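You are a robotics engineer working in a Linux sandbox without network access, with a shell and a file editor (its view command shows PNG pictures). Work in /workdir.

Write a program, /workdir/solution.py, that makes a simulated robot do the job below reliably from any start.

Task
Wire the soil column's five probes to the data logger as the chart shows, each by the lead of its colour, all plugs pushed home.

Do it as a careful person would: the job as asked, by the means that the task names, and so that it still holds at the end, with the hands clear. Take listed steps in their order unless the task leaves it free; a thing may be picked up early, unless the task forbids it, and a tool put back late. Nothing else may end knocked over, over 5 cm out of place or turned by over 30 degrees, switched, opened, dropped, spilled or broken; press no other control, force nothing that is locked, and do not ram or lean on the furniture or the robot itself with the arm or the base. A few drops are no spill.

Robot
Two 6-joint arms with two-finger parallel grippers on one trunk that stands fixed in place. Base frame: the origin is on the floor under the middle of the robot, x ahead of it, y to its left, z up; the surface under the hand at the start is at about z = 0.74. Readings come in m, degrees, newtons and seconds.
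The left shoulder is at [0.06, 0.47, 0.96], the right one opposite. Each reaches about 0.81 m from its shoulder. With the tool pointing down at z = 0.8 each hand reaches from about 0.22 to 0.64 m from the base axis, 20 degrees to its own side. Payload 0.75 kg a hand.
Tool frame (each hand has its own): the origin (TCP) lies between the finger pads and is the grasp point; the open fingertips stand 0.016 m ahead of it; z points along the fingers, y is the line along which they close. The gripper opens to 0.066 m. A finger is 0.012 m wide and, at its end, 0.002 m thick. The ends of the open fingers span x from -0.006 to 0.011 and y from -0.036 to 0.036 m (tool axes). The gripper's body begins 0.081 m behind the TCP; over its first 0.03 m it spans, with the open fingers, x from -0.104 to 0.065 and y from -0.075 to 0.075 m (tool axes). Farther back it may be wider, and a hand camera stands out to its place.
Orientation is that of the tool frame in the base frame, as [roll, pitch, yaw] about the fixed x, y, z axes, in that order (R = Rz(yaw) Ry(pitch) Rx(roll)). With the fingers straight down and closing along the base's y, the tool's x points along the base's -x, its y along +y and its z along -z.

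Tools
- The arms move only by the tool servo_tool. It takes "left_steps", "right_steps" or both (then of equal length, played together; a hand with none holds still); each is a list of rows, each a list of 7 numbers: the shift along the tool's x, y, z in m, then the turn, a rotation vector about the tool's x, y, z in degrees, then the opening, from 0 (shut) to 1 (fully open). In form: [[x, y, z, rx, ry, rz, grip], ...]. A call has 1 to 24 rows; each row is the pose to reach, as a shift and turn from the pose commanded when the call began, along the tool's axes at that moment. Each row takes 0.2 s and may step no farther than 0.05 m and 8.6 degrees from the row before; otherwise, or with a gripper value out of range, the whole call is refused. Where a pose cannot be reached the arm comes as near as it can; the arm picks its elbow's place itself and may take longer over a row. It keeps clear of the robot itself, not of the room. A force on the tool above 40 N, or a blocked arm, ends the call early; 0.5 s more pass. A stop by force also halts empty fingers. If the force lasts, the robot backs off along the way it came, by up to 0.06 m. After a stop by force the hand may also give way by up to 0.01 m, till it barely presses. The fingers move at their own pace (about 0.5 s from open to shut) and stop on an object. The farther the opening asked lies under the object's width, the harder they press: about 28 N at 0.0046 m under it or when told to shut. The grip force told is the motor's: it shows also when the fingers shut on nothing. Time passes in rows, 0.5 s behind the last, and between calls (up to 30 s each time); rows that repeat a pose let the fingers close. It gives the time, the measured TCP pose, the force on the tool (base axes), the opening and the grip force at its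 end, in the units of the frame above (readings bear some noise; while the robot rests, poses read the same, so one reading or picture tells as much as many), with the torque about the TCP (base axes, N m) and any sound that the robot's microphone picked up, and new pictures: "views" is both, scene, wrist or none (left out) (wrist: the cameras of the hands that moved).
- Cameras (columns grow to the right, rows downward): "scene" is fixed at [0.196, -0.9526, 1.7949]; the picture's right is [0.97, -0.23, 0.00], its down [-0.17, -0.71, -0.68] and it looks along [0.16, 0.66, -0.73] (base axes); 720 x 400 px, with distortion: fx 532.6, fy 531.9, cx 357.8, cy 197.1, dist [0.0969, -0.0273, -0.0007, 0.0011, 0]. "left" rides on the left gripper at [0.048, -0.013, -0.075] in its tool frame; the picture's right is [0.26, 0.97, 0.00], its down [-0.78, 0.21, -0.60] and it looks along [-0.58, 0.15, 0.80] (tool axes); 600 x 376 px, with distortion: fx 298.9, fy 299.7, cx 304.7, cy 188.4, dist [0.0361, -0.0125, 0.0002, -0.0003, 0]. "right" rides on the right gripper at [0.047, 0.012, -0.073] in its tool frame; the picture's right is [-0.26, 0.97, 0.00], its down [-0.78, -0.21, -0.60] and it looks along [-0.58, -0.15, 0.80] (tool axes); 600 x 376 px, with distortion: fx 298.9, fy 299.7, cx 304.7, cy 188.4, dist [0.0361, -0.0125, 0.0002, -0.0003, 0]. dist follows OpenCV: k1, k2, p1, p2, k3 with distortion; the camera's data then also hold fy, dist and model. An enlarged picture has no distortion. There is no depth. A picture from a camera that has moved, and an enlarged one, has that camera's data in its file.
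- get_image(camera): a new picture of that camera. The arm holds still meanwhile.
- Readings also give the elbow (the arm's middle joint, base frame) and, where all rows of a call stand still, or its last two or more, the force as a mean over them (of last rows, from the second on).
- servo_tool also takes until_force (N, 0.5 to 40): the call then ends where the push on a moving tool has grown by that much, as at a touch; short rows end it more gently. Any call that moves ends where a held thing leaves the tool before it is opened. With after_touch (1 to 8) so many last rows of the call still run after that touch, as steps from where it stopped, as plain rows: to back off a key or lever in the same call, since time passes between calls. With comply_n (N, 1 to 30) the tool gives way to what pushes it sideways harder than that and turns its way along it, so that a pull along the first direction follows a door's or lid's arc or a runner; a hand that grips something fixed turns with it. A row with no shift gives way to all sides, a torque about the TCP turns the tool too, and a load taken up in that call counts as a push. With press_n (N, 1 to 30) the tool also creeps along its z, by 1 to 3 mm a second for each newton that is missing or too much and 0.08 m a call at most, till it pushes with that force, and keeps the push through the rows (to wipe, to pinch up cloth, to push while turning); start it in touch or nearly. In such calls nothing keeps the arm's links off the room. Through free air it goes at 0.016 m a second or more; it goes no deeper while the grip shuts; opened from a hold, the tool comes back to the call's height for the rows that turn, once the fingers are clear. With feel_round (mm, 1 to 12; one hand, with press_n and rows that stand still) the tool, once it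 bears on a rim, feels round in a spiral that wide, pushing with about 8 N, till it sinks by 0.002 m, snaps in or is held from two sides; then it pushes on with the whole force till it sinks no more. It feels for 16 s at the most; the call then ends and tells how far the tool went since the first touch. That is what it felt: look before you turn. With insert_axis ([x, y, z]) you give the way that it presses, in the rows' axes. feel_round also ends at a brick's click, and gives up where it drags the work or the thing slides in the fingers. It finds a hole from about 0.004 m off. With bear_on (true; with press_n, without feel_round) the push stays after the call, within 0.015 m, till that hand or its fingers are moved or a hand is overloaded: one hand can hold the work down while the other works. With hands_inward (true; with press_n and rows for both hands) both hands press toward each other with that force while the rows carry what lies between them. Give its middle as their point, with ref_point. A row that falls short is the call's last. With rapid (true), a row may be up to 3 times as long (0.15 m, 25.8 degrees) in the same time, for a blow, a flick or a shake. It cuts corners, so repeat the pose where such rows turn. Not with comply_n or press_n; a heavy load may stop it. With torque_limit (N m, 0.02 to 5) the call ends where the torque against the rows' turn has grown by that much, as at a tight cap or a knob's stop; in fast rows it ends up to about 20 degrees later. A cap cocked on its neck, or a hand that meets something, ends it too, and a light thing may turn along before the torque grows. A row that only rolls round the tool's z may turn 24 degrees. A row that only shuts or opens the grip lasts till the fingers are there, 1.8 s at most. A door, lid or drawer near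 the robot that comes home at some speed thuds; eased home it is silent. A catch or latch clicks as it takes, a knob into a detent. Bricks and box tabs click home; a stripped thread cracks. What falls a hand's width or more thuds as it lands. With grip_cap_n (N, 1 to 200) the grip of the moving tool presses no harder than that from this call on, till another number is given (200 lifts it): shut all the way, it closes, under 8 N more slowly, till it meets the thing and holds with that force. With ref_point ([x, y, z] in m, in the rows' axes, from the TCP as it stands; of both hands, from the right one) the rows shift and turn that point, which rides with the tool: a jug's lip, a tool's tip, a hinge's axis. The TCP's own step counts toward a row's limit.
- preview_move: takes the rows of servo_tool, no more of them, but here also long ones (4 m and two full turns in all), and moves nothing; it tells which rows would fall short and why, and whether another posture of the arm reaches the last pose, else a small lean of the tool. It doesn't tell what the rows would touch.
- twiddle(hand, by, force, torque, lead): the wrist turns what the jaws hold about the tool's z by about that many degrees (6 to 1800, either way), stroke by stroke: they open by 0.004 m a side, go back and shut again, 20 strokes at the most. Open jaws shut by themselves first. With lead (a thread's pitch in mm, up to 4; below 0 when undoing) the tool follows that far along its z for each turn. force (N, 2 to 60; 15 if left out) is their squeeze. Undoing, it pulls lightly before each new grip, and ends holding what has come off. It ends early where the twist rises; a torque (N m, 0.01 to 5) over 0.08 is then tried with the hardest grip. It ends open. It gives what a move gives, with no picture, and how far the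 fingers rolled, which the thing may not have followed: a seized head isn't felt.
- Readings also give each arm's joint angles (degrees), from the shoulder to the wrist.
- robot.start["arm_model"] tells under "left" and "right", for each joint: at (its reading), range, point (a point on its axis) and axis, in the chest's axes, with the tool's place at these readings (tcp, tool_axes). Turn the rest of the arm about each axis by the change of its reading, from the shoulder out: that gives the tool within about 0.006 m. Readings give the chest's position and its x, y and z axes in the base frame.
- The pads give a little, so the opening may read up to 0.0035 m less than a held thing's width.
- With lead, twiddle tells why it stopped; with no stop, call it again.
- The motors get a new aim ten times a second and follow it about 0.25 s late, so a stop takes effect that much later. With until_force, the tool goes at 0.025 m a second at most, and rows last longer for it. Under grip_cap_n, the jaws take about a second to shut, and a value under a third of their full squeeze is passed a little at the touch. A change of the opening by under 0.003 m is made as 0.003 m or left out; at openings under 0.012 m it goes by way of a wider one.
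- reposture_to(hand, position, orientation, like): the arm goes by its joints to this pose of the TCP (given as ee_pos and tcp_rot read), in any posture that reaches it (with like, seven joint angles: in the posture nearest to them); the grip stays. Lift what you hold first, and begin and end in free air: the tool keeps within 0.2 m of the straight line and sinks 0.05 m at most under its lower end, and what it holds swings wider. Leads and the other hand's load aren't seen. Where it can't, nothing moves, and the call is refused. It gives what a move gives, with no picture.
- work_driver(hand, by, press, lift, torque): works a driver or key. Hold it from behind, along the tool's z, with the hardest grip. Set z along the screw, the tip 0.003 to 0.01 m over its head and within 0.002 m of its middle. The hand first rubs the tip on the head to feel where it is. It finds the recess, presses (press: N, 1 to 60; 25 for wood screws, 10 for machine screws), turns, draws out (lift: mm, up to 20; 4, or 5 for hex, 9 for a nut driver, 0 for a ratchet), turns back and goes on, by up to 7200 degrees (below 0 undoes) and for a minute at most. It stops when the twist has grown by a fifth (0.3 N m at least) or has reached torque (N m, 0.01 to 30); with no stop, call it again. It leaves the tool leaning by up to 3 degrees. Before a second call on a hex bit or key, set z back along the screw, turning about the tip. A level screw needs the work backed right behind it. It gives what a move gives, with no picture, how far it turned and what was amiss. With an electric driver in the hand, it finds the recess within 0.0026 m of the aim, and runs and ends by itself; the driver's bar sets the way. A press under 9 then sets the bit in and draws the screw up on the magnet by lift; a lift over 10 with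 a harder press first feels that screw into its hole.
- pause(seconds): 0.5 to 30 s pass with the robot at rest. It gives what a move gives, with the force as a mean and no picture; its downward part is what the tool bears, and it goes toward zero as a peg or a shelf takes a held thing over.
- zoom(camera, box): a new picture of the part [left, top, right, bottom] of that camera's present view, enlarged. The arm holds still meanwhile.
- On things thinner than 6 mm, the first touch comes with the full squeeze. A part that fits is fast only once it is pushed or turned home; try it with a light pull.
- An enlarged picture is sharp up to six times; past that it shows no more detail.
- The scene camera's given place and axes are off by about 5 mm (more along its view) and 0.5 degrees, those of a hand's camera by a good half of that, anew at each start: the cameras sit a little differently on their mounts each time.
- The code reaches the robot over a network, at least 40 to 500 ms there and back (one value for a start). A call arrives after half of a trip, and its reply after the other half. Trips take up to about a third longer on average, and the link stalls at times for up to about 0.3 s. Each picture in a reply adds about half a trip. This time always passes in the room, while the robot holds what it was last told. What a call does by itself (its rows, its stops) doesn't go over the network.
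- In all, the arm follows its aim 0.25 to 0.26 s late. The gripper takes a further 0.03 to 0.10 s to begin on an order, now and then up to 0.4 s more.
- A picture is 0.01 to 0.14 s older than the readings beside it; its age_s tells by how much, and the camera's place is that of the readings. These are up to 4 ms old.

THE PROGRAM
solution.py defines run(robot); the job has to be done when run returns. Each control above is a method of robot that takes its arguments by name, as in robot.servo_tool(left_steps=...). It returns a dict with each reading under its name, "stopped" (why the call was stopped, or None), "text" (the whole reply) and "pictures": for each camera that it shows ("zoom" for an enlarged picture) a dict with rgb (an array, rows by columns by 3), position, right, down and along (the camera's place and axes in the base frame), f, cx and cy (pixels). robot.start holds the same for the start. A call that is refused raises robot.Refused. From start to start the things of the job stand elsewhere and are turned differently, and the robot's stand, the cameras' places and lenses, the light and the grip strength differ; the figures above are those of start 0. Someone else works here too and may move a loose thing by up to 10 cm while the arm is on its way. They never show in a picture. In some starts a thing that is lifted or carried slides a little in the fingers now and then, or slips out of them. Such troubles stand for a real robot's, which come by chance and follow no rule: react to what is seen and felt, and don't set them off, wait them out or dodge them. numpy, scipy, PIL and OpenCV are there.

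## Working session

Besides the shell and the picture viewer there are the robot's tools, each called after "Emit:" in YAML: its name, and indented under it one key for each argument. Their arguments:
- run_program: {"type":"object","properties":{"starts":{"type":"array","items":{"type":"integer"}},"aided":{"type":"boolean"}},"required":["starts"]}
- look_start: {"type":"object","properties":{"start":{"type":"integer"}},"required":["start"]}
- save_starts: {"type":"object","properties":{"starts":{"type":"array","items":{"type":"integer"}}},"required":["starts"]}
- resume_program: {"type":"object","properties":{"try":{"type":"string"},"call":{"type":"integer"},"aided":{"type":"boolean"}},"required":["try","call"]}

Start 0 reads:
t: 0.0
left_ee_pos: [0.2804, 0.0737, 1.0607]
left_tcp_rot: [179.4, -0.4, -180.0]
left_ft_force: [-0.5, -0.7, 0.2]
left_torque: [0.02, 0.02, 0.0]
left_width: 0.0661
left_grip_force: 0.0
left_joint angles: [60.9, 20.0, 0.0, 62.6, 0.1, 98.1, 60.8]
left_elbow: [0.137, 0.3319, 1.2219]
right_ee_pos: [0.3016, -0.1861, 1.1083]
right_tcp_rot: [-179.5, -0.3, -179.9]
right_ft_force: [-0.1, -0.2, 0.4]
right_torque: [-0.01, -0.03, -0.01]
right_width: 0.0661
right_grip_force: 0.0
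right_joint angles: [49.7, 3.8, 0.0, 76.0, -0.1, 100.8, 49.5]
right_elbow: [0.1121, -0.4091, 1.255]
chest position: [0.0001, 0.0001, 0.96]
chest axes: [[1.0, 0.0004, 0.0], [-0.0004, 1.0, 0.0], [0.0, 0.0, 1.0]]
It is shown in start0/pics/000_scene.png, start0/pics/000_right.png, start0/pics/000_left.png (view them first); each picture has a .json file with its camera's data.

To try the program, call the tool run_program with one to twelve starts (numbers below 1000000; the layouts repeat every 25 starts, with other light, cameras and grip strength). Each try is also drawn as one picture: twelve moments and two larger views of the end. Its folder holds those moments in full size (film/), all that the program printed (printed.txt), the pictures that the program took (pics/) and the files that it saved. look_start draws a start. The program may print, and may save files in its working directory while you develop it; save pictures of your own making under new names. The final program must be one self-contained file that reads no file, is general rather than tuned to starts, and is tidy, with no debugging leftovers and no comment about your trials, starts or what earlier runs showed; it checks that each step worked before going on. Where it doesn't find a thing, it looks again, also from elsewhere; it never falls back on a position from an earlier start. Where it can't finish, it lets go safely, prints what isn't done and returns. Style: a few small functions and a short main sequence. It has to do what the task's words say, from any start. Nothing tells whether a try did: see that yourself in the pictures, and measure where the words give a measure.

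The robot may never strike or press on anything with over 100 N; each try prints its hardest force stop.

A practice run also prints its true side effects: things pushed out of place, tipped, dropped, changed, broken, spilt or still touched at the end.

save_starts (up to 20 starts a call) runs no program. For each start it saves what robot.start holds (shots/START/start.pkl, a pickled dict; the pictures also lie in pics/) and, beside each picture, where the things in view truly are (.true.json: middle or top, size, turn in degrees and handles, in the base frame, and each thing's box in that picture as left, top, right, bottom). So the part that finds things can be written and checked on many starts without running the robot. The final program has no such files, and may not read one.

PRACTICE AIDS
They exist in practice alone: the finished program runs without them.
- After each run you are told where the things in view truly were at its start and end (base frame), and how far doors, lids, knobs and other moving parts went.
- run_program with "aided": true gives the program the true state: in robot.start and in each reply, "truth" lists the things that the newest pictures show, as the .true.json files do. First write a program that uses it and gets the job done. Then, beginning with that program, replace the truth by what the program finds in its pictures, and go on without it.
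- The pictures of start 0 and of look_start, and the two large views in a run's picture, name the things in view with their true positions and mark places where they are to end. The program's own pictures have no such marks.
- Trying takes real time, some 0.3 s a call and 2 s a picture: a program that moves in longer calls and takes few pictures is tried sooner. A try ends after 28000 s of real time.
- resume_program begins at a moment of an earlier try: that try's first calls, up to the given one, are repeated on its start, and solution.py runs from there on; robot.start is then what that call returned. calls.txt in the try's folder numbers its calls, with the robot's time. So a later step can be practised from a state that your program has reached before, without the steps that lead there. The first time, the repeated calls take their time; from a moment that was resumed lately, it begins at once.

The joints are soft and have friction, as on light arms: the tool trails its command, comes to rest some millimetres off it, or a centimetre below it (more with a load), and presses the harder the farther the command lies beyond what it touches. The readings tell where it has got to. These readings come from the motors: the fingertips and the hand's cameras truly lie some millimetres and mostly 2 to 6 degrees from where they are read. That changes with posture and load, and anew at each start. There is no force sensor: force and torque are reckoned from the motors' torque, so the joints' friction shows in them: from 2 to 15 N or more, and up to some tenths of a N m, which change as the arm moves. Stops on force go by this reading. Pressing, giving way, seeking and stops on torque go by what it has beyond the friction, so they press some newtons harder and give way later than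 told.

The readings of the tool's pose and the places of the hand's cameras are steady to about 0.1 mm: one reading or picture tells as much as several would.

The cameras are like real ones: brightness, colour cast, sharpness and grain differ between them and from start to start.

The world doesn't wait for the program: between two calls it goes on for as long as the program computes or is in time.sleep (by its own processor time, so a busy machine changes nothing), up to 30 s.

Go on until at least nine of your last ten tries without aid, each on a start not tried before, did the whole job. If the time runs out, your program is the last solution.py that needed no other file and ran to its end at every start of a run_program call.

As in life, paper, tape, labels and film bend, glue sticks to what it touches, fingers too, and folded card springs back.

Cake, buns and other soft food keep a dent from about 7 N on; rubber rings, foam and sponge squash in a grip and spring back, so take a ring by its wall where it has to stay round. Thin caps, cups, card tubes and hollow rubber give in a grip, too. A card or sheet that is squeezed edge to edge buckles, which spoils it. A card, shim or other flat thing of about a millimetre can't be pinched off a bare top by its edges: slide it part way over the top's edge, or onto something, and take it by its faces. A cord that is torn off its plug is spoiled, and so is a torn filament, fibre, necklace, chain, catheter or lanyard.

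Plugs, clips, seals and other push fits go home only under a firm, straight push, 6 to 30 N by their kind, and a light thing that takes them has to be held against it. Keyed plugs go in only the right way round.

```bash
cd /workdir; ls -laR . | head -50; cat start0/pics/*.json; nproc; free -g; python3 -c "import cv2, scipy, numpy; print(cv2.__version__, scipy.__version__, numpy.__version__)"; pip list 2>/dev/null
```

```text
.:
total 16
drwxr-xr-x  4 agent agent 4096 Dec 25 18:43 .
drwxr-xr-x 22 root  root  4096 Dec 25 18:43 ..
drwxr-xr-x  2 agent agent 4096 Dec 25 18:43 pics
drwxr-xr-x  3 agent agent 4096 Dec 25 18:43 start0

./pics:
total 8
drwxr-xr-x 2 agent agent 4096 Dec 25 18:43 .
drwxr-xr-x 4 agent agent 4096 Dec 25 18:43 ..

./start0:
total 12
drwxr-xr-x 3 agent agent 4096 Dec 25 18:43 .
drwxr-xr-x 4 agent agent 4096 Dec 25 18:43 ..
drwxr-xr-x 2 agent agent 4096 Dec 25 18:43 pics

./start0/pics:
total 1036
drwxr-xr-x 2 agent agent   4096 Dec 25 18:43 .
drwxr-xr-x 3 agent agent   4096 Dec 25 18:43 ..
-rw-r--r-- 1 agent agent    276 Jan  1  1970 000_left.json
-rw-r--r-- 1 agent agent 278868 Jan  1  1970 000_left.png
-rw-r--r-- 1 agent agent    278 Jan  1  1970 000_right.json
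-rw-r--r-- 1 agent agent 332252 Jan  1  1970 000_right.png
-rw-r--r-- 1 agent agent    276 Jan  1  1970 000_scene.json
-rw-r--r-- 1 agent agent 421652 Jan  1  1970 000_scene.png
{"position": [0.2325, 0.0602, 1.1355], "right": [-0.2545, 0.967, 0.0101], "down": [0.7801, 0.1991, 0.5931], "along": [0.5715, 0.1589, -0.8051], "f": 298.9, "cx": 304.7, "cy": 188.4, "fy": 299.7, "dist": [0.0361, -0.0125, 0.0002, -0.0003, 0], "model": "radial", "age_s": 0.022}{"position": [0.2549, -0.173, 1.1815], "right": [0.2551, 0.9668, -0.0111], "down": [0.7788, -0.1988, 0.5949], "along": [0.573, -0.1604, -0.8037], "f": 298.9, "cx": 304.7, "cy": 188.4, "fy": 299.7, "dist": [0.0361, -0.0125, 0.0002, -0.0003, 0], "model": "radial", "age_s": 0.038}{"position": [0.196, -0.9526, 1.7949], "right": [0.973, -0.2308, 0.0], "down": [-0.1693, -0.7139, -0.6795], "along": [0.1568, 0.6612, -0.7337], "f": 532.6, "cx": 357.8, "cy": 197.1, "fy": 531.9, "dist": [0.0969, -0.0273, -0.0007, 0.0011, 0], "model": "radial", "age_s": 0.032}2
               total        used        free      shared  buff/cache   available
Mem:               3           0           3           0           0           3
Swap:              0           0           0
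4.12.0 1.16.1 2.3.5
```

View /workdir/start0/pics/000_scene.png

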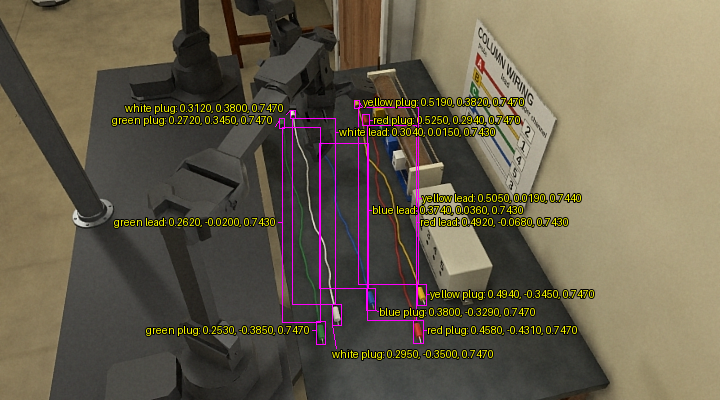

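View /workdir/start0/pics/000_right.png

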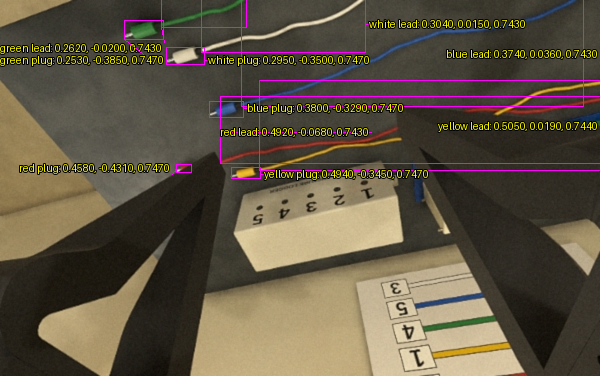

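View /workdir/start0/pics/000_left.png

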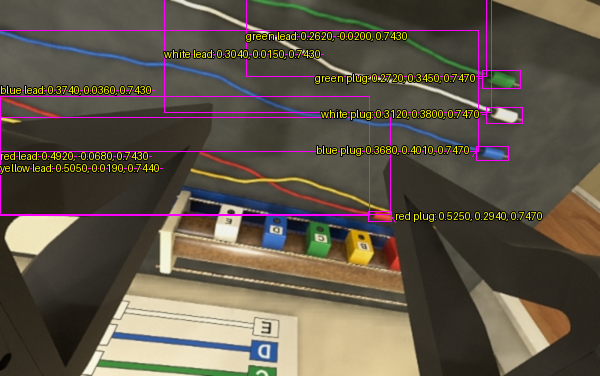

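Emit:
save_starts:
  starts: [0,1,2,3,4,5,6,7,8,9,10,11]

```text
shots/0: start.pkl, pics/000_scene.true.json, pics/000_right.true.json, pics/000_left.true.json
shots/1: start.pkl, pics/000_scene.true.json, pics/000_right.true.json, pics/000_left.true.json
shots/2: start.pkl, pics/000_scene.true.json, pics/000_right.true.json, pics/000_left.true.json
shots/3: start.pkl, pics/000_scene.true.json, pics/000_right.true.json, pics/000_left.true.json
shots/4: start.pkl, pics/000_scene.true.json, pics/000_right.true.json, pics/000_left.true.json
shots/5: start.pkl, pics/000_scene.true.json, pics/000_right.true.json, pics/000_left.true.json
shots/6: start.pkl, pics/000_scene.true.json, pics/000_right.true.json, pics/000_left.true.json
shots/7: start.pkl, pics/000_scene.true.json, pics/000_right.true.json, pics/000_left.true.json
shots/8: start.pkl, pics/000_scene.true.json, pics/000_right.true.json, pics/000_left.true.json
shots/9: start.pkl, pics/000_scene.true.json, pics/000_right.true.json, pics/000_left.true.json
shots/10: start.pkl, pics/000_scene.true.json, pics/000_right.true.json, pics/000_left.true.json
shots/11: start.pkl, pics/000_scene.true.json, pics/000_right.true.json, pics/000_left.true.json
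```

Emit:
look_start:
  start: 1

```text
t: 0.0
left_ee_pos: [0.2691, 0.1084, 1.0718]
left_tcp_rot: [179.4, -0.3, -180.0]
left_ft_force: [0.4, -0.5, -0.5]
left_torque: [-0.04, 0.02, -0.02]
left_width: 0.066
left_grip_force: 0.1
left_joint angles: [60.0, 12.3, 0.0, 71.8, 0.0, 96.7, 59.9]
left_elbow: [0.1209, 0.3641, 1.2398]
right_ee_pos: [0.3738, -0.2481, 1.0243]
right_tcp_rot: [-179.7, -0.4, -179.8]
right_ft_force: [1.0, -0.4, 0.3]
right_torque: [-0.02, 0.01, -0.01]
right_width: 0.066
right_grip_force: 0.1
right_joint angles: [35.3, 5.4, 0.0, 90.2, 0.0, 84.9, 35.0]
right_elbow: [0.1312, -0.419, 1.2531]
chest position: [-0.0002, -0.0, 0.96]
chest axes: [[1.0, 0.0, 0.0], [0.0, 1.0, 0.0], [0.0, 0.0, 1.0]]
pictures: runs/002_start1/pics/000_scene.png, runs/002_start1/pics/000_right.png, runs/002_start1/pics/000_left.png
```

```bash
cd /workdir; cat shots/0/pics/000_scene.true.json; echo; ls shots/0/pics; python3 -c "
import pickle
d=pickle.load(open('shots/0/start.pkl','rb'))
for k,v in d.items():
    if k=='pictures':
        for c,p in v.items(): print(c,{a:(b if a!='rgb' else b.shape) for a,b in p.items()})
    else: print(k,':',v)
"
```

```text
{"time_s": 0.0, "things": [{"name": "red lead", "centre": [0.492, -0.068, 0.743], "corners": [[0.46, -0.406, 0.747], [0.46, -0.406, 0.747], [0.525, 0.269, 0.747], [0.525, 0.269, 0.747]], "top_z": 0.748, "box": [367, 125, 416, 320]}, {"name": "red plug", "centre": [0.525, 0.294, 0.747], "size": [0.014, 0.014, 0.054], "yaw": 180.0, "tilt": 90, "foot_top_z": [0.739, 0.755], "box": [362, 114, 369, 125]}, {"name": "red plug", "centre": [0.458, -0.431, 0.747], "size": [0.014, 0.014, 0.054], "yaw": -4.0, "tilt": 90, "foot_top_z": [0.739, 0.755], "box": [413, 320, 423, 343]}, {"name": "yellow lead", "centre": [0.505, 0.019, 0.744], "corners":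 [[0.517, 0.357, 0.747], [0.495, -0.32, 0.747], [0.495, -0.32, 0.747], [0.517, 0.357, 0.747]], "top_z": 0.748, "box": [358, 107, 418, 284]}, {"name": "yellow plug", "centre": [0.519, 0.382, 0.747], "size": [0.014, 0.014, 0.054], "yaw": -4.0, "tilt": 90, "foot_top_z": [0.739, 0.755], "box": [354, 100, 359, 108]}, {"name": "yellow plug", "centre": [0.494, -0.345, 0.747], "size": [0.014, 0.014, 0.054], "yaw": 178.0, "tilt": 90, "foot_top_z": [0.74, 0.754], "box": [417, 284, 426, 305]}, {"name": "green lead", "centre": [0.262, -0.02, 0.743], "corners": [[0.271, 0.32, 0.747], [0.254, -0.36, 0.747], [0.254, -0.36, 0.747], [0.271, 0.32, 0.747]], "top_z": 0.748, "box": [282, 127, 320, 322]}, {"name": "green plug", "centre": [0.272, 0.345, 0.747], "size": [0.014, 0.014, 0.054], "yaw": 178.0, "tilt": 90, "foot_top_z": [0.739, 0.755], "box": [279, 118, 284, 128]}, {"name": "green plug", "centre": [0.253, -0.385, 0.747], "size": [0.014, 0.014, 0.054], "yaw": 173.0, "tilt": 90, "foot_top_z": [0.74, 0.754], "box": [316, 321, 325, 344]}, {"name": "blue lead", "centre": [0.374, 0.036, 0.743], "corners": [[0.368, 0.376, 0.747], [0.379, -0.304, 0.747], [0.379, -0.304, 0.747], [0.368, 0.376, 0.747]], "top_z": 0.748, "box": [319, 143, 368, 288]}, {"name": "blue plug", "centre": [0.368, 0.401, 0.747], "size": [0.014, 0.014, 0.054], "yaw": 164.0, "tilt": 90, "foot_top_z": [0.74, 0.754]}, {"name": "blue plug", "centre": [0.38, -0.329, 0.747], "size": [0.014, 0.014, 0.054], "yaw": -180.0, "tilt": 90, "foot_top_z": [0.739, 0.755], "box": [366, 288, 375, 310]}, {"name": "white lead", "centre": [0.304, 0.015, 0.743], "corners": [[0.311, 0.355, 0.747], [0.295, -0.325, 0.747], [0.295, -0.325, 0.747], [0.311, 0.355, 0.747]], "top_z": 0.748, "box": [292, 118, 335, 304]}, {"name": "white plug", "centre":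 [0.312, 0.38, 0.747], "size": [0.014, 0.014, 0.054], "yaw": 4.0, "tilt": 90, "foot_top_z": [0.74, 0.754], "box": [290, 110, 295, 118]}, {"name": "white plug", "centre": [0.295, -0.35, 0.747], "size": [0.014, 0.014, 0.054], "yaw": 178.0, "tilt": 90, "foot_top_z": [0.739, 0.755], "box": [332, 304, 341, 325]}]}
000_left.json
000_left.png
000_left.true.json
000_right.json
000_right.png
000_right.true.json
000_scene.json
000_scene.png
000_scene.true.json
stopped : None
text : t: 0.0
left_ee_pos: [0.2804, 0.0737, 1.0607]
left_tcp_rot: [179.4, -0.4, -180.0]
left_ft_force: [-0.5, -0.7, 0.2]
left_torque: [0.02, 0.02, 0.0]
left_width: 0.0661
left_grip_force: 0.0
left_joint angles: [60.9, 20.0, 0.0, 62.6, 0.1, 98.1, 60.8]
left_elbow: [0.137, 0.3319, 1.2219]
right_ee_pos: [0.3016, -0.1861, 1.1083]
right_tcp_rot: [-179.5, -0.3, -179.9]
right_ft_force: [-0.1, -0.2, 0.4]
right_torque: [-0.01, -0.03, -0.01]
right_width: 0.0661
right_grip_force: 0.0
right_joint angles: [49.7, 3.8, 0.0, 76.0, -0.1, 100.8, 49.5]
right_elbow: [0.1121, -0.4091, 1.255]
chest position: [0.0001, 0.0001, 0.96]
chest axes: [[1.0, 0.0004, 0.0], [-0.0004, 1.0, 0.0], [0.0, 0.0, 1.0]]
t : 0.0
left_ee_pos : [0.2804, 0.0737, 1.0607]
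left_tcp_rot : [179.4, -0.4, -180.0]
left_ft_force : [-0.5, -0.7, 0.2]
left_torque : [0.02, 0.02, 0.0]
left_width : 0.0661
left_grip_force : 0.0
left_joint angles : [60.9, 20.0, 0.0, 62.6, 0.1, 98.1, 60.8]
left_elbow : [0.137, 0.3319, 1.2219]
right_ee_pos : [0.3016, -0.1861, 1.1083]
right_tcp_rot : [-179.5, -0.3, -179.9]
right_ft_force : [-0.1, -0.2, 0.4]
right_torque : [-0.01, -0.03, -0.01]
right_width : 0.0661
right_grip_force : 0.0
right_joint angles : [49.7, 3.8, 0.0, 76.0, -0.1, 100.8, 49.5]
right_elbow : [0.1121, -0.4091, 1.255]
chest position : [0.0001, 0.0001, 0.96]
chest axes : [[1.0, 0.0004, 0.0], [-0.0004, 1.0, 0.0], [0.0, 0.0, 1.0]]
scene {'position': array([ 0.196 , -0.9526,  1.7949]), 'right': array([ 0.973 , -0.2308,  0.    ]), 'down': array([-0.1693, -0.7139, -0.6795]), 'along': array([ 0.1568,  0.6612, -0.7337]), 'f': 532.6, 'cx': 357.8, 'cy': 197.1, 'fy': 531.9, 'dist': array([ 0.0969, -0.0273, -0.0007,  0.0011,  0.    ]), 'model': 'radial', 'age_s': 0.032, 'rgb': (400, 720, 3)}
right {'position': array([ 0.2549, -0.173 ,  1.1815]), 'right': array([ 0.2551,  0.9668, -0.0111]), 'down': array([ 0.7788, -0.1988,  0.5949]), 'along': array([ 0.573 , -0.1604, -0.8037]), 'f': 298.9, 'cx': 304.7, 'cy': 188.4, 'fy': 299.7, 'dist': array([ 0.0361, -0.0125,  0.0002, -0.0003,  0.    ]), 'model': 'radial', 'age_s': 0.038, 'rgb': (376, 600, 3)}
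left {'position': array([0.2325, 0.0602, 1.1355]), 'right': array([-0.2545,  0.967 ,  0.0101]), 'down': array([0.7801, 0.1991, 0.5931]), 'along': array([ 0.5715,  0.1589, -0.8051]), 'f': 298.9, 'cx': 304.7, 'cy': 188.4, 'fy': 299.7, 'dist': array([ 0.0361, -0.0125,  0.0002, -0.0003,  0.    ]), 'model': 'radial', 'age_s': 0.022, 'rgb': (376, 600, 3)}
arm_model : {'left': {'at': [60.88, 19.98, 0.0, 62.62, 0.14, 98.12, 60.81], 'range': [[-175.0, 175.0], [-104.0, 70.0], [0.0, 0.0], [2.0, 178.0], [-175.0, 175.0], [-105.0, 126.0], [-175.0, 175.0]], 'point': [[0.06, 0.47, -0.0481], [0.06, 0.47, 0.0], [0.06, 0.47, 0.0], [0.1371, 0.3316, 0.2616], [0.2336, 0.1583, 0.2873], [0.2819, 0.0716, 0.3002], [0.281, 0.0727, 0.1955]], 'axis': [[0.0, 0.0, -1.0], [0.8736, 0.4866, 0.0], [0.0, 0.0, 0.0], [0.8736, 0.4866, 0.0], [-0.4826, 0.8663, -0.1287], [0.8738, 0.4863, -0.0025], [0.0083, -0.0098, 0.9999]], 'slides': [False, False, False, False, False, False, False], 'tcp': [0.2803, 0.0736, 0.1005], 'tool_axes': [[-1.0, 0.0007, 0.0075], [0.0008, 1.0, 0.0097], [-0.0075, 0.0098, -0.9999]]}, 'right': {'at': [49.67, 3.83, 0.0, 76.05, -0.07, 100.76, 49.53], 'range': [[-175.0, 175.0], [-104.0, 70.0], [0.0, 0.0], [2.0, 178.0], [-175.0, 175.0], [-105.0, 126.0], [-175.0, 175.0]], 'point': [[0.06, -0.47, -0.048], [0.06, -0.47, 0.0], [0.06, -0.47, 0.0], [0.1114, -0.4094, 0.2953], [0.2389, -0.2593, 0.3305], [0.3026, -0.1843, 0.3481], [0.3019, -0.1852, 0.2433]], 'axis': [[0.0, 0.0, 1.0], [-0.7623, 0.6472, 0.0], [0.0, 0.0, 0.0], [-0.7623, 0.6472, 0.0], [0.6371, 0.7505, 0.1757], [-0.7622, 0.6473, -0.0012], [-0.0063, -0.0092, -0.9999]], 'slides': [False, False, False, False, False, False, False], 'tcp': [0.3014, -0.1861, 0.1483], 'tool_axes': [[-1.0, -0.0015, 0.0055], [-0.0015, 1.0, -0.0092], [-0.0055, -0.0092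, -0.9999]]}}
```

Emit:
save_starts:
  starts: [12,13,14,15,16,17,18,19,20,21,22,23,24]

```text
shots/12: start.pkl, pics/000_scene.true.json, pics/000_right.true.json, pics/000_left.true.json
shots/13: start.pkl, pics/000_scene.true.json, pics/000_right.true.json, pics/000_left.true.json
shots/14: start.pkl, pics/000_scene.true.json, pics/000_right.true.json, pics/000_left.true.json
shots/15: start.pkl, pics/000_scene.true.json, pics/000_right.true.json, pics/000_left.true.json
shots/16: start.pkl, pics/000_scene.true.json, pics/000_right.true.json, pics/000_left.true.json
shots/17: start.pkl, pics/000_scene.true.json, pics/000_right.true.json, pics/000_left.true.json
shots/18: start.pkl, pics/000_scene.true.json, pics/000_right.true.json, pics/000_left.true.json
shots/19: start.pkl, pics/000_scene.true.json, pics/000_right.true.json, pics/000_left.true.json
shots/20: start.pkl, pics/000_scene.true.json, pics/000_right.true.json, pics/000_left.true.json
shots/21: start.pkl, pics/000_scene.true.json, pics/000_right.true.json, pics/000_left.true.json
shots/22: start.pkl, pics/000_scene.true.json, pics/000_right.true.json, pics/000_left.true.json
shots/23: start.pkl, pics/000_scene.true.json, pics/000_right.true.json, pics/000_left.true.json
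shots/24: start.pkl, pics/000_scene.true.json, pics/000_right.true.json, pics/000_left.true.json
```

```bash
cd /workdir; mkdir -p v; cat > mosaic.py <<'E'
import sys,cv2,numpy as np
def mosaic(files,out,cols=2,scale=1.0):
    ims=[cv2.imread(f) if isinstance(f,str) else f for f in files]
    ims=[cv2.resize(i,None,fx=scale,fy=scale,interpolation=cv2.INTER_AREA if scale<1 else cv2.INTER_CUBIC) for i in ims]
    h=max(i.shape[0] for i in ims);w=max(i.shape[1] for i in ims)
    rows=(len(ims)+cols-1)//cols
    M=np.zeros((rows*h,cols*w,3),np.uint8)
    for k,i in enumerate(ims):
        M[k//cols*h:k//cols*h+i.shape[0],k%cols*w:k%cols*w+i.shape[1]]=i
    cv2.imwrite(out,M)
if __name__=='__main__':
    mosaic(sys.argv[4:],sys.argv[1],int(sys.argv[2]),float(sys.argv[3]))
E
python3 mosaic.py v/a.png 2 1 shots/{0,1,2,3,4,5}/pics/000_scene.png; python3 mosaic.py v/b.png 2 1.3 shots/{0,1,2}/pics/000_{left,right}.png
python3 - <<'E'
import json,pickle,numpy as np
for s in range(25):
    t={}
    d=pickle.load(open(f'shots/{s}/start.pkl','rb'))
    th=json.load(open(f'shots/{s}/pics/000_scene.true.json'))['things']
    print(s,d['chest position'],' '.join(f"{x['name'][0]}({x['centre'][0]:.2f},{x['centre'][1]:.2f},{x['centre'][2]:.3f})" for x in th if 'plug' in x['name']), set(x['name'] for x in th if 'plug' not in x['name'] and 'lead' not in x['name']))
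E
```

```text
0 [0.0001, 0.0001, 0.96] r(0.53,0.29,0.747) r(0.46,-0.43,0.747) y(0.52,0.38,0.747) y(0.49,-0.34,0.747) g(0.27,0.34,0.747) g(0.25,-0.39,0.747) b(0.37,0.40,0.747) b(0.38,-0.33,0.747) w(0.31,0.38,0.747) w(0.29,-0.35,0.747) set()
1 [-0.0002, -0.0, 0.96] r(0.36,0.29,0.747) r(0.35,-0.44,0.747) y(0.48,0.32,0.747) y(0.50,-0.41,0.747) g(0.29,0.43,0.747) g(0.28,-0.30,0.747) b(0.42,0.28,0.747) b(0.44,-0.45,0.747) w(0.31,0.29,0.747) w(0.30,-0.44,0.747) set()
2 [-0.0001, -0.0, 0.9599] r(0.34,0.32,0.747) r(0.37,-0.41,0.747) y(0.51,0.38,0.747) y(0.51,-0.34,0.747) g(0.28,0.37,0.747) g(0.32,-0.36,0.747) b(0.54,0.45,0.747) b(0.33,-0.22,0.747) w(0.43,0.37,0.747) w(0.45,-0.36,0.747) set()
3 [0.0, -0.0001, 0.9598] r(0.57,0.50,0.747) r(0.49,-0.22,0.747) y(0.54,0.40,0.747) y(0.43,-0.32,0.747) g(0.42,0.47,0.747) g(0.26,-0.23,0.747) b(0.46,0.41,0.747) b(0.56,-0.30,0.747) w(0.29,0.39,0.747) w(0.35,-0.34,0.747) set()
4 [-0.0002, -0.0, 0.96] r(0.50,0.38,0.747) r(0.49,-0.34,0.747) y(0.51,0.44,0.747) y(0.44,-0.28,0.747) g(0.29,0.37,0.747) g(0.23,-0.35,0.747) b(0.42,0.51,0.747) b(0.39,-0.22,0.747) w(0.38,0.49,0.747) w(0.33,-0.24,0.747) set()
5 [0.0, -0.0, 0.9599] r(0.51,0.28,0.747) r(0.40,-0.44,0.747) y(0.45,0.34,0.747) y(0.36,-0.37,0.747) g(0.31,0.47,0.747) g(0.33,-0.26,0.747) b(0.51,0.48,0.747) b(0.44,-0.23,0.747) w(0.40,0.48,0.747) w(0.40,-0.24,0.747) set()
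6 [-0.0, -0.0, 0.9599] r(0.50,0.32,0.747) r(0.38,-0.40,0.747) y(0.38,0.28,0.747) y(0.50,-0.43,0.747) g(0.30,0.33,0.747) g(0.33,-0.40,0.747) b(0.48,0.37,0.749) b(0.45,-0.29,0.747) w(0.45,0.35,0.747) w(0.50,-0.36,0.747) set()
7 [-0.0001, 0.0, 0.96] r(0.36,0.27,0.747) r(0.39,-0.46,0.747) y(0.46,0.47,0.747) y(0.44,-0.26,0.747) g(0.27,0.38,0.747) g(0.23,-0.35,0.747) b(0.53,0.46,0.747) b(0.40,-0.25,0.747) w(0.32,0.37,0.747) w(0.38,-0.36,0.747) set()
8 [-0.0, -0.0001, 0.9602] r(0.33,0.29,0.747) r(0.37,-0.44,0.747) y(0.55,0.34,0.747) y(0.49,-0.39,0.747) g(0.43,0.35,0.747) g(0.42,-0.38,0.747) b(0.57,0.41,0.747) b(0.56,-0.32,0.747) w(0.36,0.42,0.747) w(0.33,-0.30,0.747) set()
9 [0.0, -0.0001, 0.9601] r(0.44,0.38,0.747) r(0.47,-0.34,0.747) y(0.51,0.47,0.747) y(0.52,-0.26,0.747) g(0.30,0.42,0.747) g(0.29,-0.31,0.747) b(0.54,0.35,0.747) b(0.58,-0.38,0.747) w(0.39,0.48,0.747) w(0.38,-0.25,0.747) set()
10 [0.0, 0.0003, 0.9601] r(0.57,0.35,0.747) r(0.45,-0.35,0.747) y(0.52,0.51,0.747) y(0.56,-0.22,0.747) g(0.33,0.34,0.747) g(0.37,-0.38,0.747) b(0.49,0.34,0.747) b(0.41,-0.39,0.747) w(0.35,0.48,0.747) w(0.39,-0.25,0.747) set()
11 [0.0002, -0.0001, 0.96] r(0.49,0.24,0.747) r(0.43,-0.46,0.747) y(0.55,0.28,0.747) y(0.49,-0.45,0.747) g(0.30,0.33,0.747) g(0.33,-0.40,0.747) b(0.44,0.38,0.747) b(0.55,-0.32,0.747) w(0.37,0.37,0.747) w(0.46,-0.36,0.747) set()
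12 [0.0, -0.0001, 0.9601] r(0.44,0.26,0.747) r(0.48,-0.47,0.747) y(0.52,0.42,0.747) y(0.42,-0.27,0.747) g(0.42,0.47,0.747) g(0.33,-0.25,0.747) b(0.55,0.25,0.747) b(0.55,-0.48,0.747) w(0.48,0.30,0.747) w(0.36,-0.41,0.747) set()
13 [0.0, -0.0002, 0.9601] r(0.55,0.49,0.747) r(0.35,-0.18,0.747) y(0.51,0.42,0.747) y(0.53,-0.30,0.747) g(0.28,0.31,0.747) g(0.31,-0.42,0.747) b(0.52,0.33,0.751) b(0.43,-0.39,0.747) w(0.46,0.51,0.747) w(0.55,-0.20,0.747) set()
14 [-0.0, -0.0002, 0.96] r(0.39,0.32,0.747) r(0.31,-0.41,0.747) y(0.51,0.33,0.747) y(0.48,-0.41,0.747) g(0.39,0.51,0.747) g(0.29,-0.21,0.747) b(0.41,0.40,0.747) b(0.46,-0.33,0.747) w(0.33,0.44,0.747) w(0.30,-0.28,0.747) set()
15 [0.0001, 0.0, 0.9601] r(0.39,0.32,0.747) r(0.35,-0.41,0.747) y(0.52,0.43,0.747) y(0.49,-0.30,0.747) g(0.24,0.47,0.747) g(0.23,-0.26,0.747) b(0.49,0.54,0.747) b(0.40,-0.18,0.747) w(0.28,0.45,0.747) w(0.33,-0.28,0.747) set()
16 [0.0, -0.0, 0.96] r(0.49,0.25,0.747) r(0.47,-0.48,0.747) y(0.53,0.41,0.747) y(0.51,-0.32,0.747) g(0.33,0.39,0.747) g(0.29,-0.34,0.747) b(0.41,0.41,0.747) b(0.56,-0.29,0.747) w(0.39,0.31,0.747) w(0.37,-0.42,0.747) set()
17 [-0.0001, 0.0002, 0.9602] r(0.41,0.32,0.747) r(0.54,-0.39,0.747) y(0.48,0.30,0.747) y(0.60,-0.42,0.747) g(0.42,0.45,0.747) g(0.30,-0.27,0.747) b(0.34,0.31,0.747) b(0.35,-0.42,0.747) w(0.47,0.49,0.747) w(0.29,-0.21,0.747) set()
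18 [-0.0001, 0.0001, 0.96] r(0.48,0.30,0.747) r(0.55,-0.43,0.747) y(0.54,0.44,0.747) y(0.56,-0.29,0.747) g(0.33,0.34,0.747) g(0.41,-0.36,0.747) b(0.41,0.43,0.747) b(0.46,-0.30,0.747) w(0.37,0.44,0.747) w(0.37,-0.26,0.747) set()
19 [0.0001, -0.0001, 0.9599] r(0.40,0.35,0.747) r(0.46,-0.38,0.747) y(0.56,0.48,0.747) y(0.50,-0.25,0.747) g(0.40,0.53,0.747) g(0.33,-0.20,0.747) b(0.47,0.53,0.747) b(0.55,-0.15,0.747) w(0.34,0.38,0.747) w(0.37,-0.34,0.747) set()
20 [-0.0, 0.0001, 0.96] r(0.44,0.33,0.747) r(0.45,-0.40,0.747) y(0.50,0.47,0.747) y(0.52,-0.26,0.747) g(0.37,0.51,0.747) g(0.24,-0.18,0.747) b(0.44,0.38,0.747) b(0.41,-0.35,0.747) w(0.24,0.37,0.747) w(0.33,-0.35,0.747) set()
21 [0.0001, 0.0, 0.96] r(0.43,0.40,0.747) r(0.47,-0.33,0.747) y(0.48,0.48,0.747) y(0.47,-0.25,0.747) g(0.25,0.42,0.747) g(0.33,-0.31,0.747) b(0.37,0.53,0.747) b(0.43,-0.20,0.747) w(0.29,0.51,0.747) w(0.39,-0.22,0.747) set()
22 [-0.0001, 0.0001, 0.9597] r(0.54,0.35,0.747) r(0.50,-0.38,0.747) y(0.49,0.38,0.747) y(0.42,-0.34,0.747) g(0.37,0.52,0.747) g(0.28,-0.21,0.747) b(0.52,0.50,0.747) b(0.45,-0.23,0.747) w(0.37,0.38,0.747) w(0.32,-0.35,0.747) set()
23 [0.0, 0.0, 0.9601] r(0.33,0.31,0.747) r(0.32,-0.42,0.747) y(0.48,0.36,0.747) y(0.51,-0.37,0.747) g(0.44,0.32,0.747) g(0.37,-0.39,0.747) b(0.42,0.47,0.747) b(0.42,-0.23,0.747) w(0.30,0.40,0.747) w(0.25,-0.32,0.747) set()
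24 [-0.0001, 0.0002, 0.9601] r(0.49,0.42,0.747) r(0.44,-0.29,0.747) y(0.46,0.47,0.747) y(0.48,-0.26,0.747) g(0.26,0.38,0.747) g(0.23,-0.35,0.747) b(0.42,0.58,0.747) b(0.43,-0.14,0.747) w(0.32,0.53,0.747) w(0.32,-0.20,0.747) set()
```

View /workdir/v/a.png

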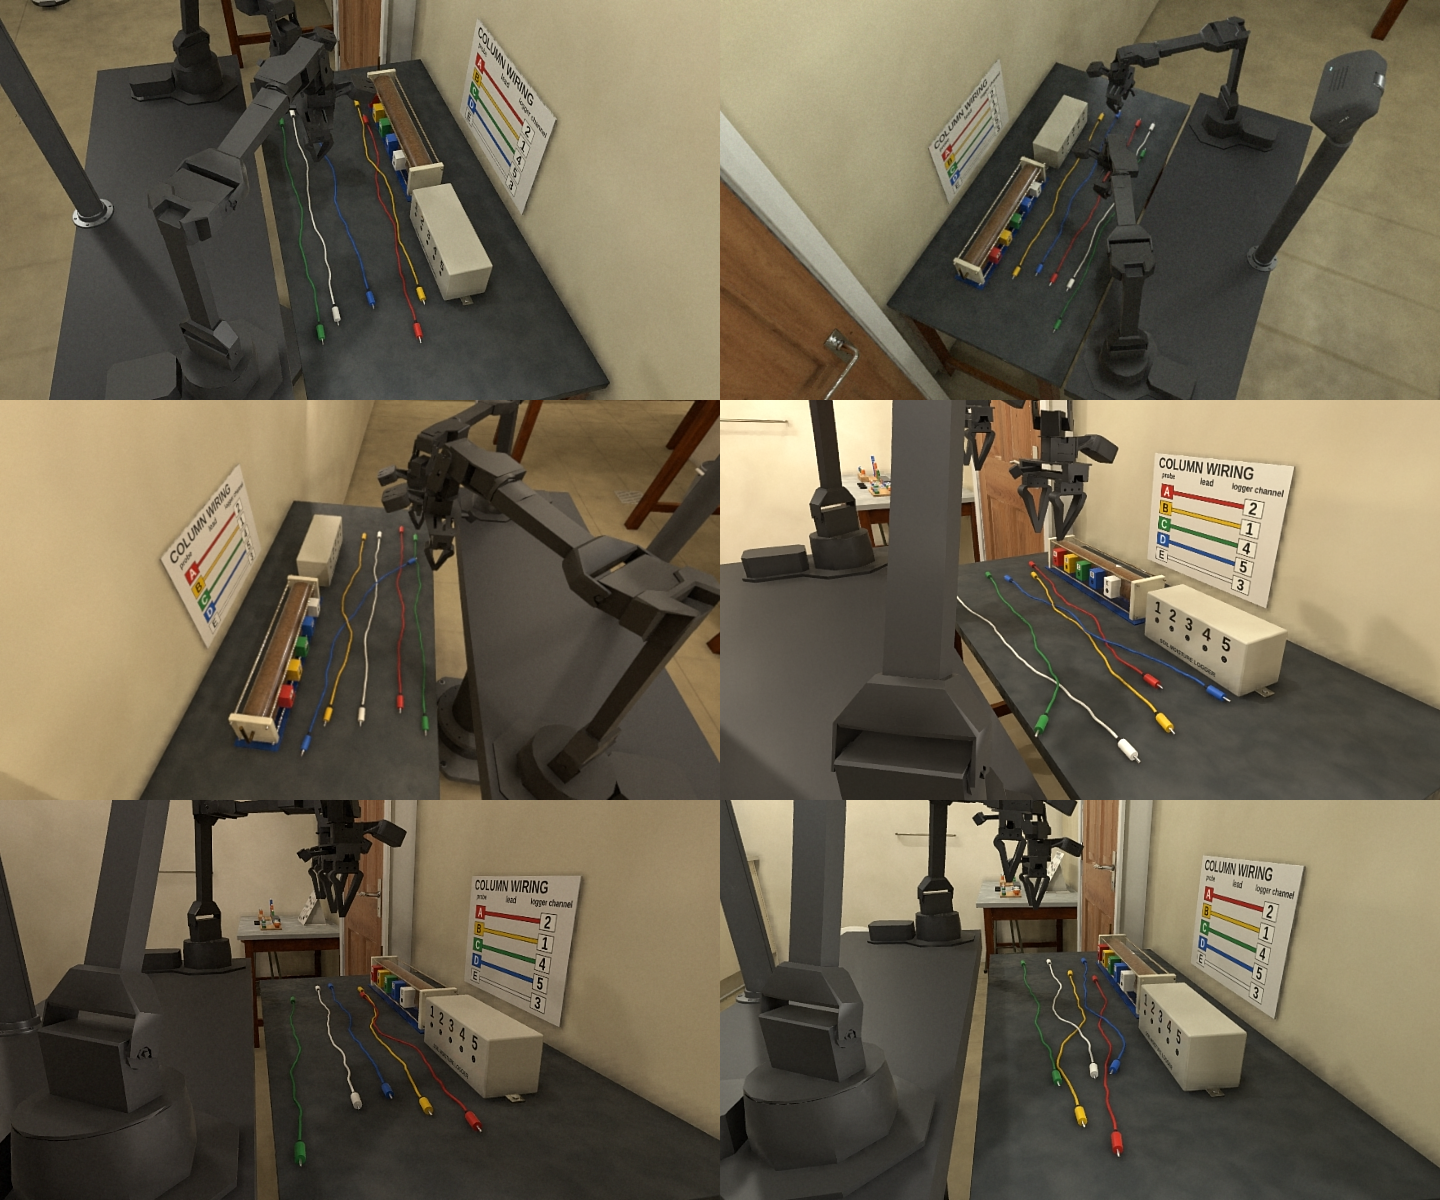

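View /workdir/v/b.png

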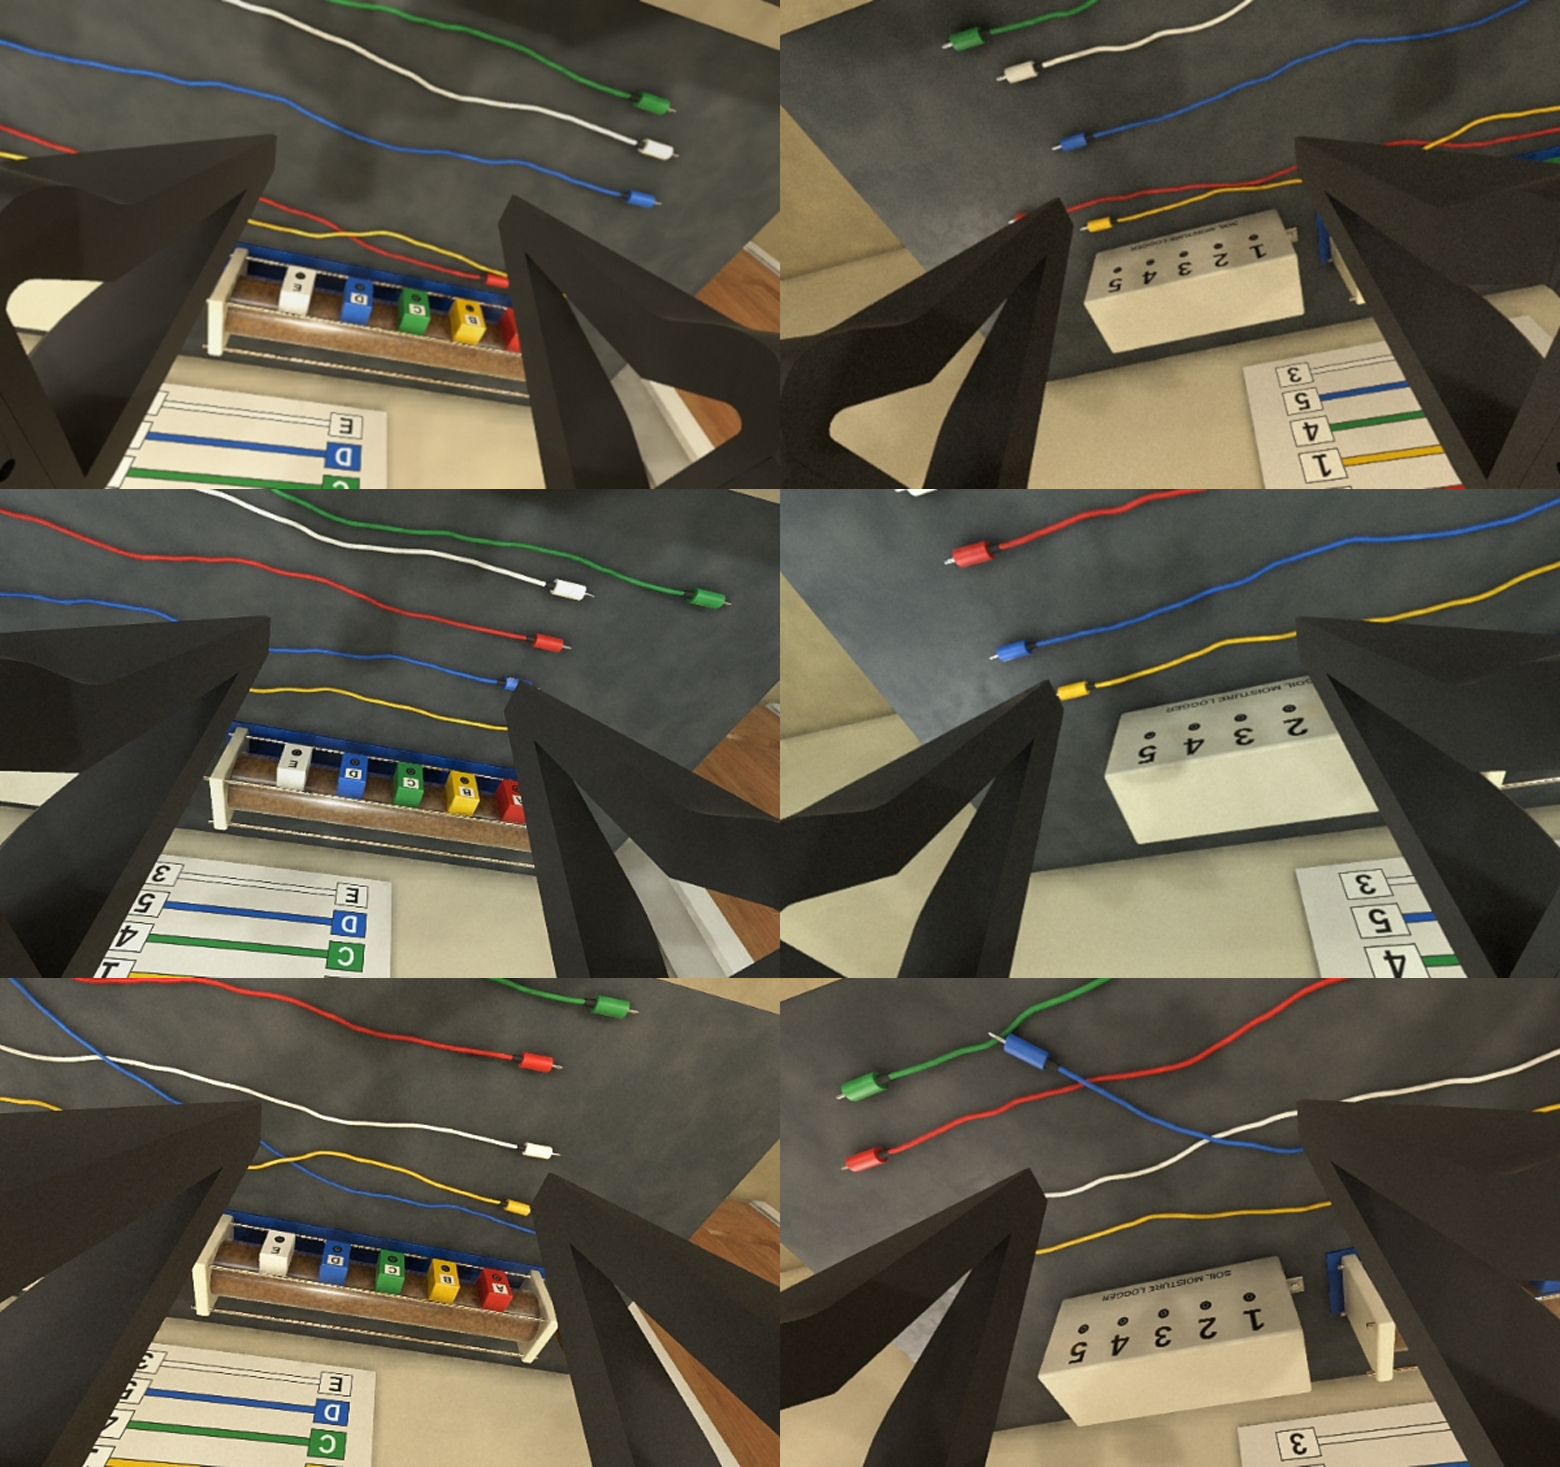

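```bash
cd /workdir; python3 mosaic.py v/a.png 3 0.8 shots/{6..17}/pics/000_scene.png; python3 mosaic.py v/b.png 3 0.8 shots/{18..24}/pics/000_scene.png
python3 - <<'E'
import json,pickle,numpy as np
for s in range(25):
    d=pickle.load(open(f'shots/{s}/start.pkl','rb'))
    p=d['pictures']
    print(s,d['left_ee_pos'],d['right_ee_pos'],p['scene']['position'],p['scene']['f'],p['left']['f'],p['right']['f'],p['left']['rgb'].shape, d['arm_model']['left']['point'][1])
E
```

```text
0 [0.2804, 0.0737, 1.0607] [0.3016, -0.1861, 1.1083] [ 0.196  -0.9526  1.7949] 532.6 298.9 298.9 (376, 600, 3) [0.06, 0.47, 0.0]
1 [0.2691, 0.1084, 1.0718] [0.3738, -0.2481, 1.0243] [-0.0053  0.9349  2.312 ] 532.6 298.9 298.9 (376, 600, 3) [0.06, 0.47, 0.0]
2 [0.31, 0.1726, 1.0948] [0.3374, -0.1061, 0.9999] [0.3889 0.7473 1.5464] 349.7 298.9 298.9 (376, 600, 3) [0.06, 0.47, 0.0]
3 [0.3106, 0.1706, 1.1016] [0.3368, -0.1097, 1.0248] [ 0.0425 -0.7346  1.1859] 436.4 298.9 298.9 (376, 600, 3) [0.06, 0.47, 0.0]
4 [0.3594, 0.2144, 1.054] [0.3404, -0.0996, 1.0448] [ 0.193  -0.8568  1.0955] 435.4 298.9 298.9 (376, 600, 3) [0.06, 0.47, 0.0]
5 [0.3327, 0.1211, 0.9991] [0.2762, -0.088, 1.0807] [ 0.2512 -0.9217  1.1529] 436.7 298.9 298.9 (376, 600, 3) [0.06, 0.47, 0.0]
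6 [0.3267, 0.137, 1.0001] [0.2596, -0.1281, 1.0885] [0.1591 0.8282 1.0872] 461.9 298.9 298.9 (376, 600, 3) [0.06, 0.47, 0.0]
7 [0.3805, 0.1736, 0.9992] [0.3164, -0.1596, 1.0455] [-0.1543  0.6922  1.9372] 527.8 298.9 298.9 (376, 600, 3) [0.06, 0.47, 0.0]
8 [0.3363, 0.1131, 1.0447] [0.3354, -0.1127, 1.0372] [ 0.339  -0.8368  1.3974] 400.6 298.9 298.9 (376, 600, 3) [0.06, 0.47, 0.0]
9 [0.3744, 0.1864, 0.9995] [0.3478, -0.068, 1.0306] [ 0.3263 -0.8768  1.1467] 456.9 298.9 298.9 (376, 600, 3) [0.06, 0.47, 0.0]
10 [0.3644, 0.2063, 1.0247] [0.3422, -0.0915, 1.0272] [-0.366  -0.7638  2.203 ] 532.6 298.9 298.9 (376, 600, 3) [0.06, 0.47, 0.0]
11 [0.3265, 0.1368, 1.0264] [0.3148, -0.1631, 1.0852] [ 0.2999 -0.8182  1.436 ] 389.6 298.9 298.9 (376, 600, 3) [0.06, 0.47, 0.0]
12 [0.3457, 0.0782, 1.0258] [0.3098, -0.1714, 1.0751] [ 0.1389 -0.918   1.1671] 462.3 298.9 298.9 (376, 600, 3) [0.06, 0.47, 0.0]
13 [0.3153, 0.1611, 1.0439] [0.3384, -0.1038, 0.999] [ 0.2827 -0.915   1.1145] 429.7 298.9 298.9 (376, 600, 3) [0.06, 0.47, 0.0]
14 [0.3661, 0.2031, 1.0228] [0.2636, -0.1211, 1.0683] [ 0.2017 -0.875   1.1676] 422.8 298.9 298.9 (376, 600, 3) [0.06, 0.47, 0.0]
15 [0.3468, 0.2352, 1.0795] [0.345, -0.0771, 1.0318] [0.0376 1.142  2.2598] 532.6 298.9 298.9 (376, 600, 3) [0.06, 0.47, 0.0]
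16 [0.3315, 0.1242, 0.9999] [0.319, -0.1542, 1.0307] [0.1239 0.7576 1.9337] 469.3 298.9 298.9 (376, 600, 3) [0.06, 0.47, 0.0]
17 [0.3337, 0.1197, 1.0227] [0.3228, -0.1448, 1.0609] [ 0.2166 -1.0995  1.6014] 532.6 298.9 298.9 (376, 600, 3) [0.06, 0.47, 0.0]
18 [0.335, 0.115, 1.0432] [0.3302, -0.1285, 0.9997] [ 0.1383 -0.8717  1.1646] 485.8 298.9 298.9 (376, 600, 3) [0.06, 0.47, 0.0]
19 [0.3725, 0.19, 0.9996] [0.3402, -0.0976, 1.0199] [0.1552 0.794  1.5171] 350.3 298.9 298.9 (376, 600, 3) [0.06, 0.47, 0.0]
20 [0.3059, 0.1786, 1.1269] [0.2854, -0.0534, 1.0399] [0.376  0.8155 1.5394] 340.4 298.9 298.9 (376, 600, 3) [0.06, 0.47, 0.0]
21 [0.3616, 0.2895, 1.0691] [0.3528, -0.0299, 1.023] [ 0.2081 -0.8169  1.0904] 452.8 298.9 298.9 (376, 600, 3) [0.06, 0.47, 0.0]
22 [0.3145, 0.1635, 1.0428] [0.3439, -0.0841, 0.9993] [0.3958 0.8057 1.5702] 337.1 298.9 298.9 (376, 600, 3) [0.06, 0.47, 0.0]
23 [0.3159, 0.162, 1.0851] [0.3325, -0.1206, 0.9994] [0.2437 0.8077 1.4861] 352.4 298.9 298.9 (376, 600, 3) [0.06, 0.47, 0.0]
24 [0.3221, 0.2676, 1.0802] [0.3512, -0.0445, 0.9977] [ 0.2878 -0.1213  1.9101] 349.0 298.9 298.9 (376, 600, 3) [0.06, 0.47, 0.0]
```

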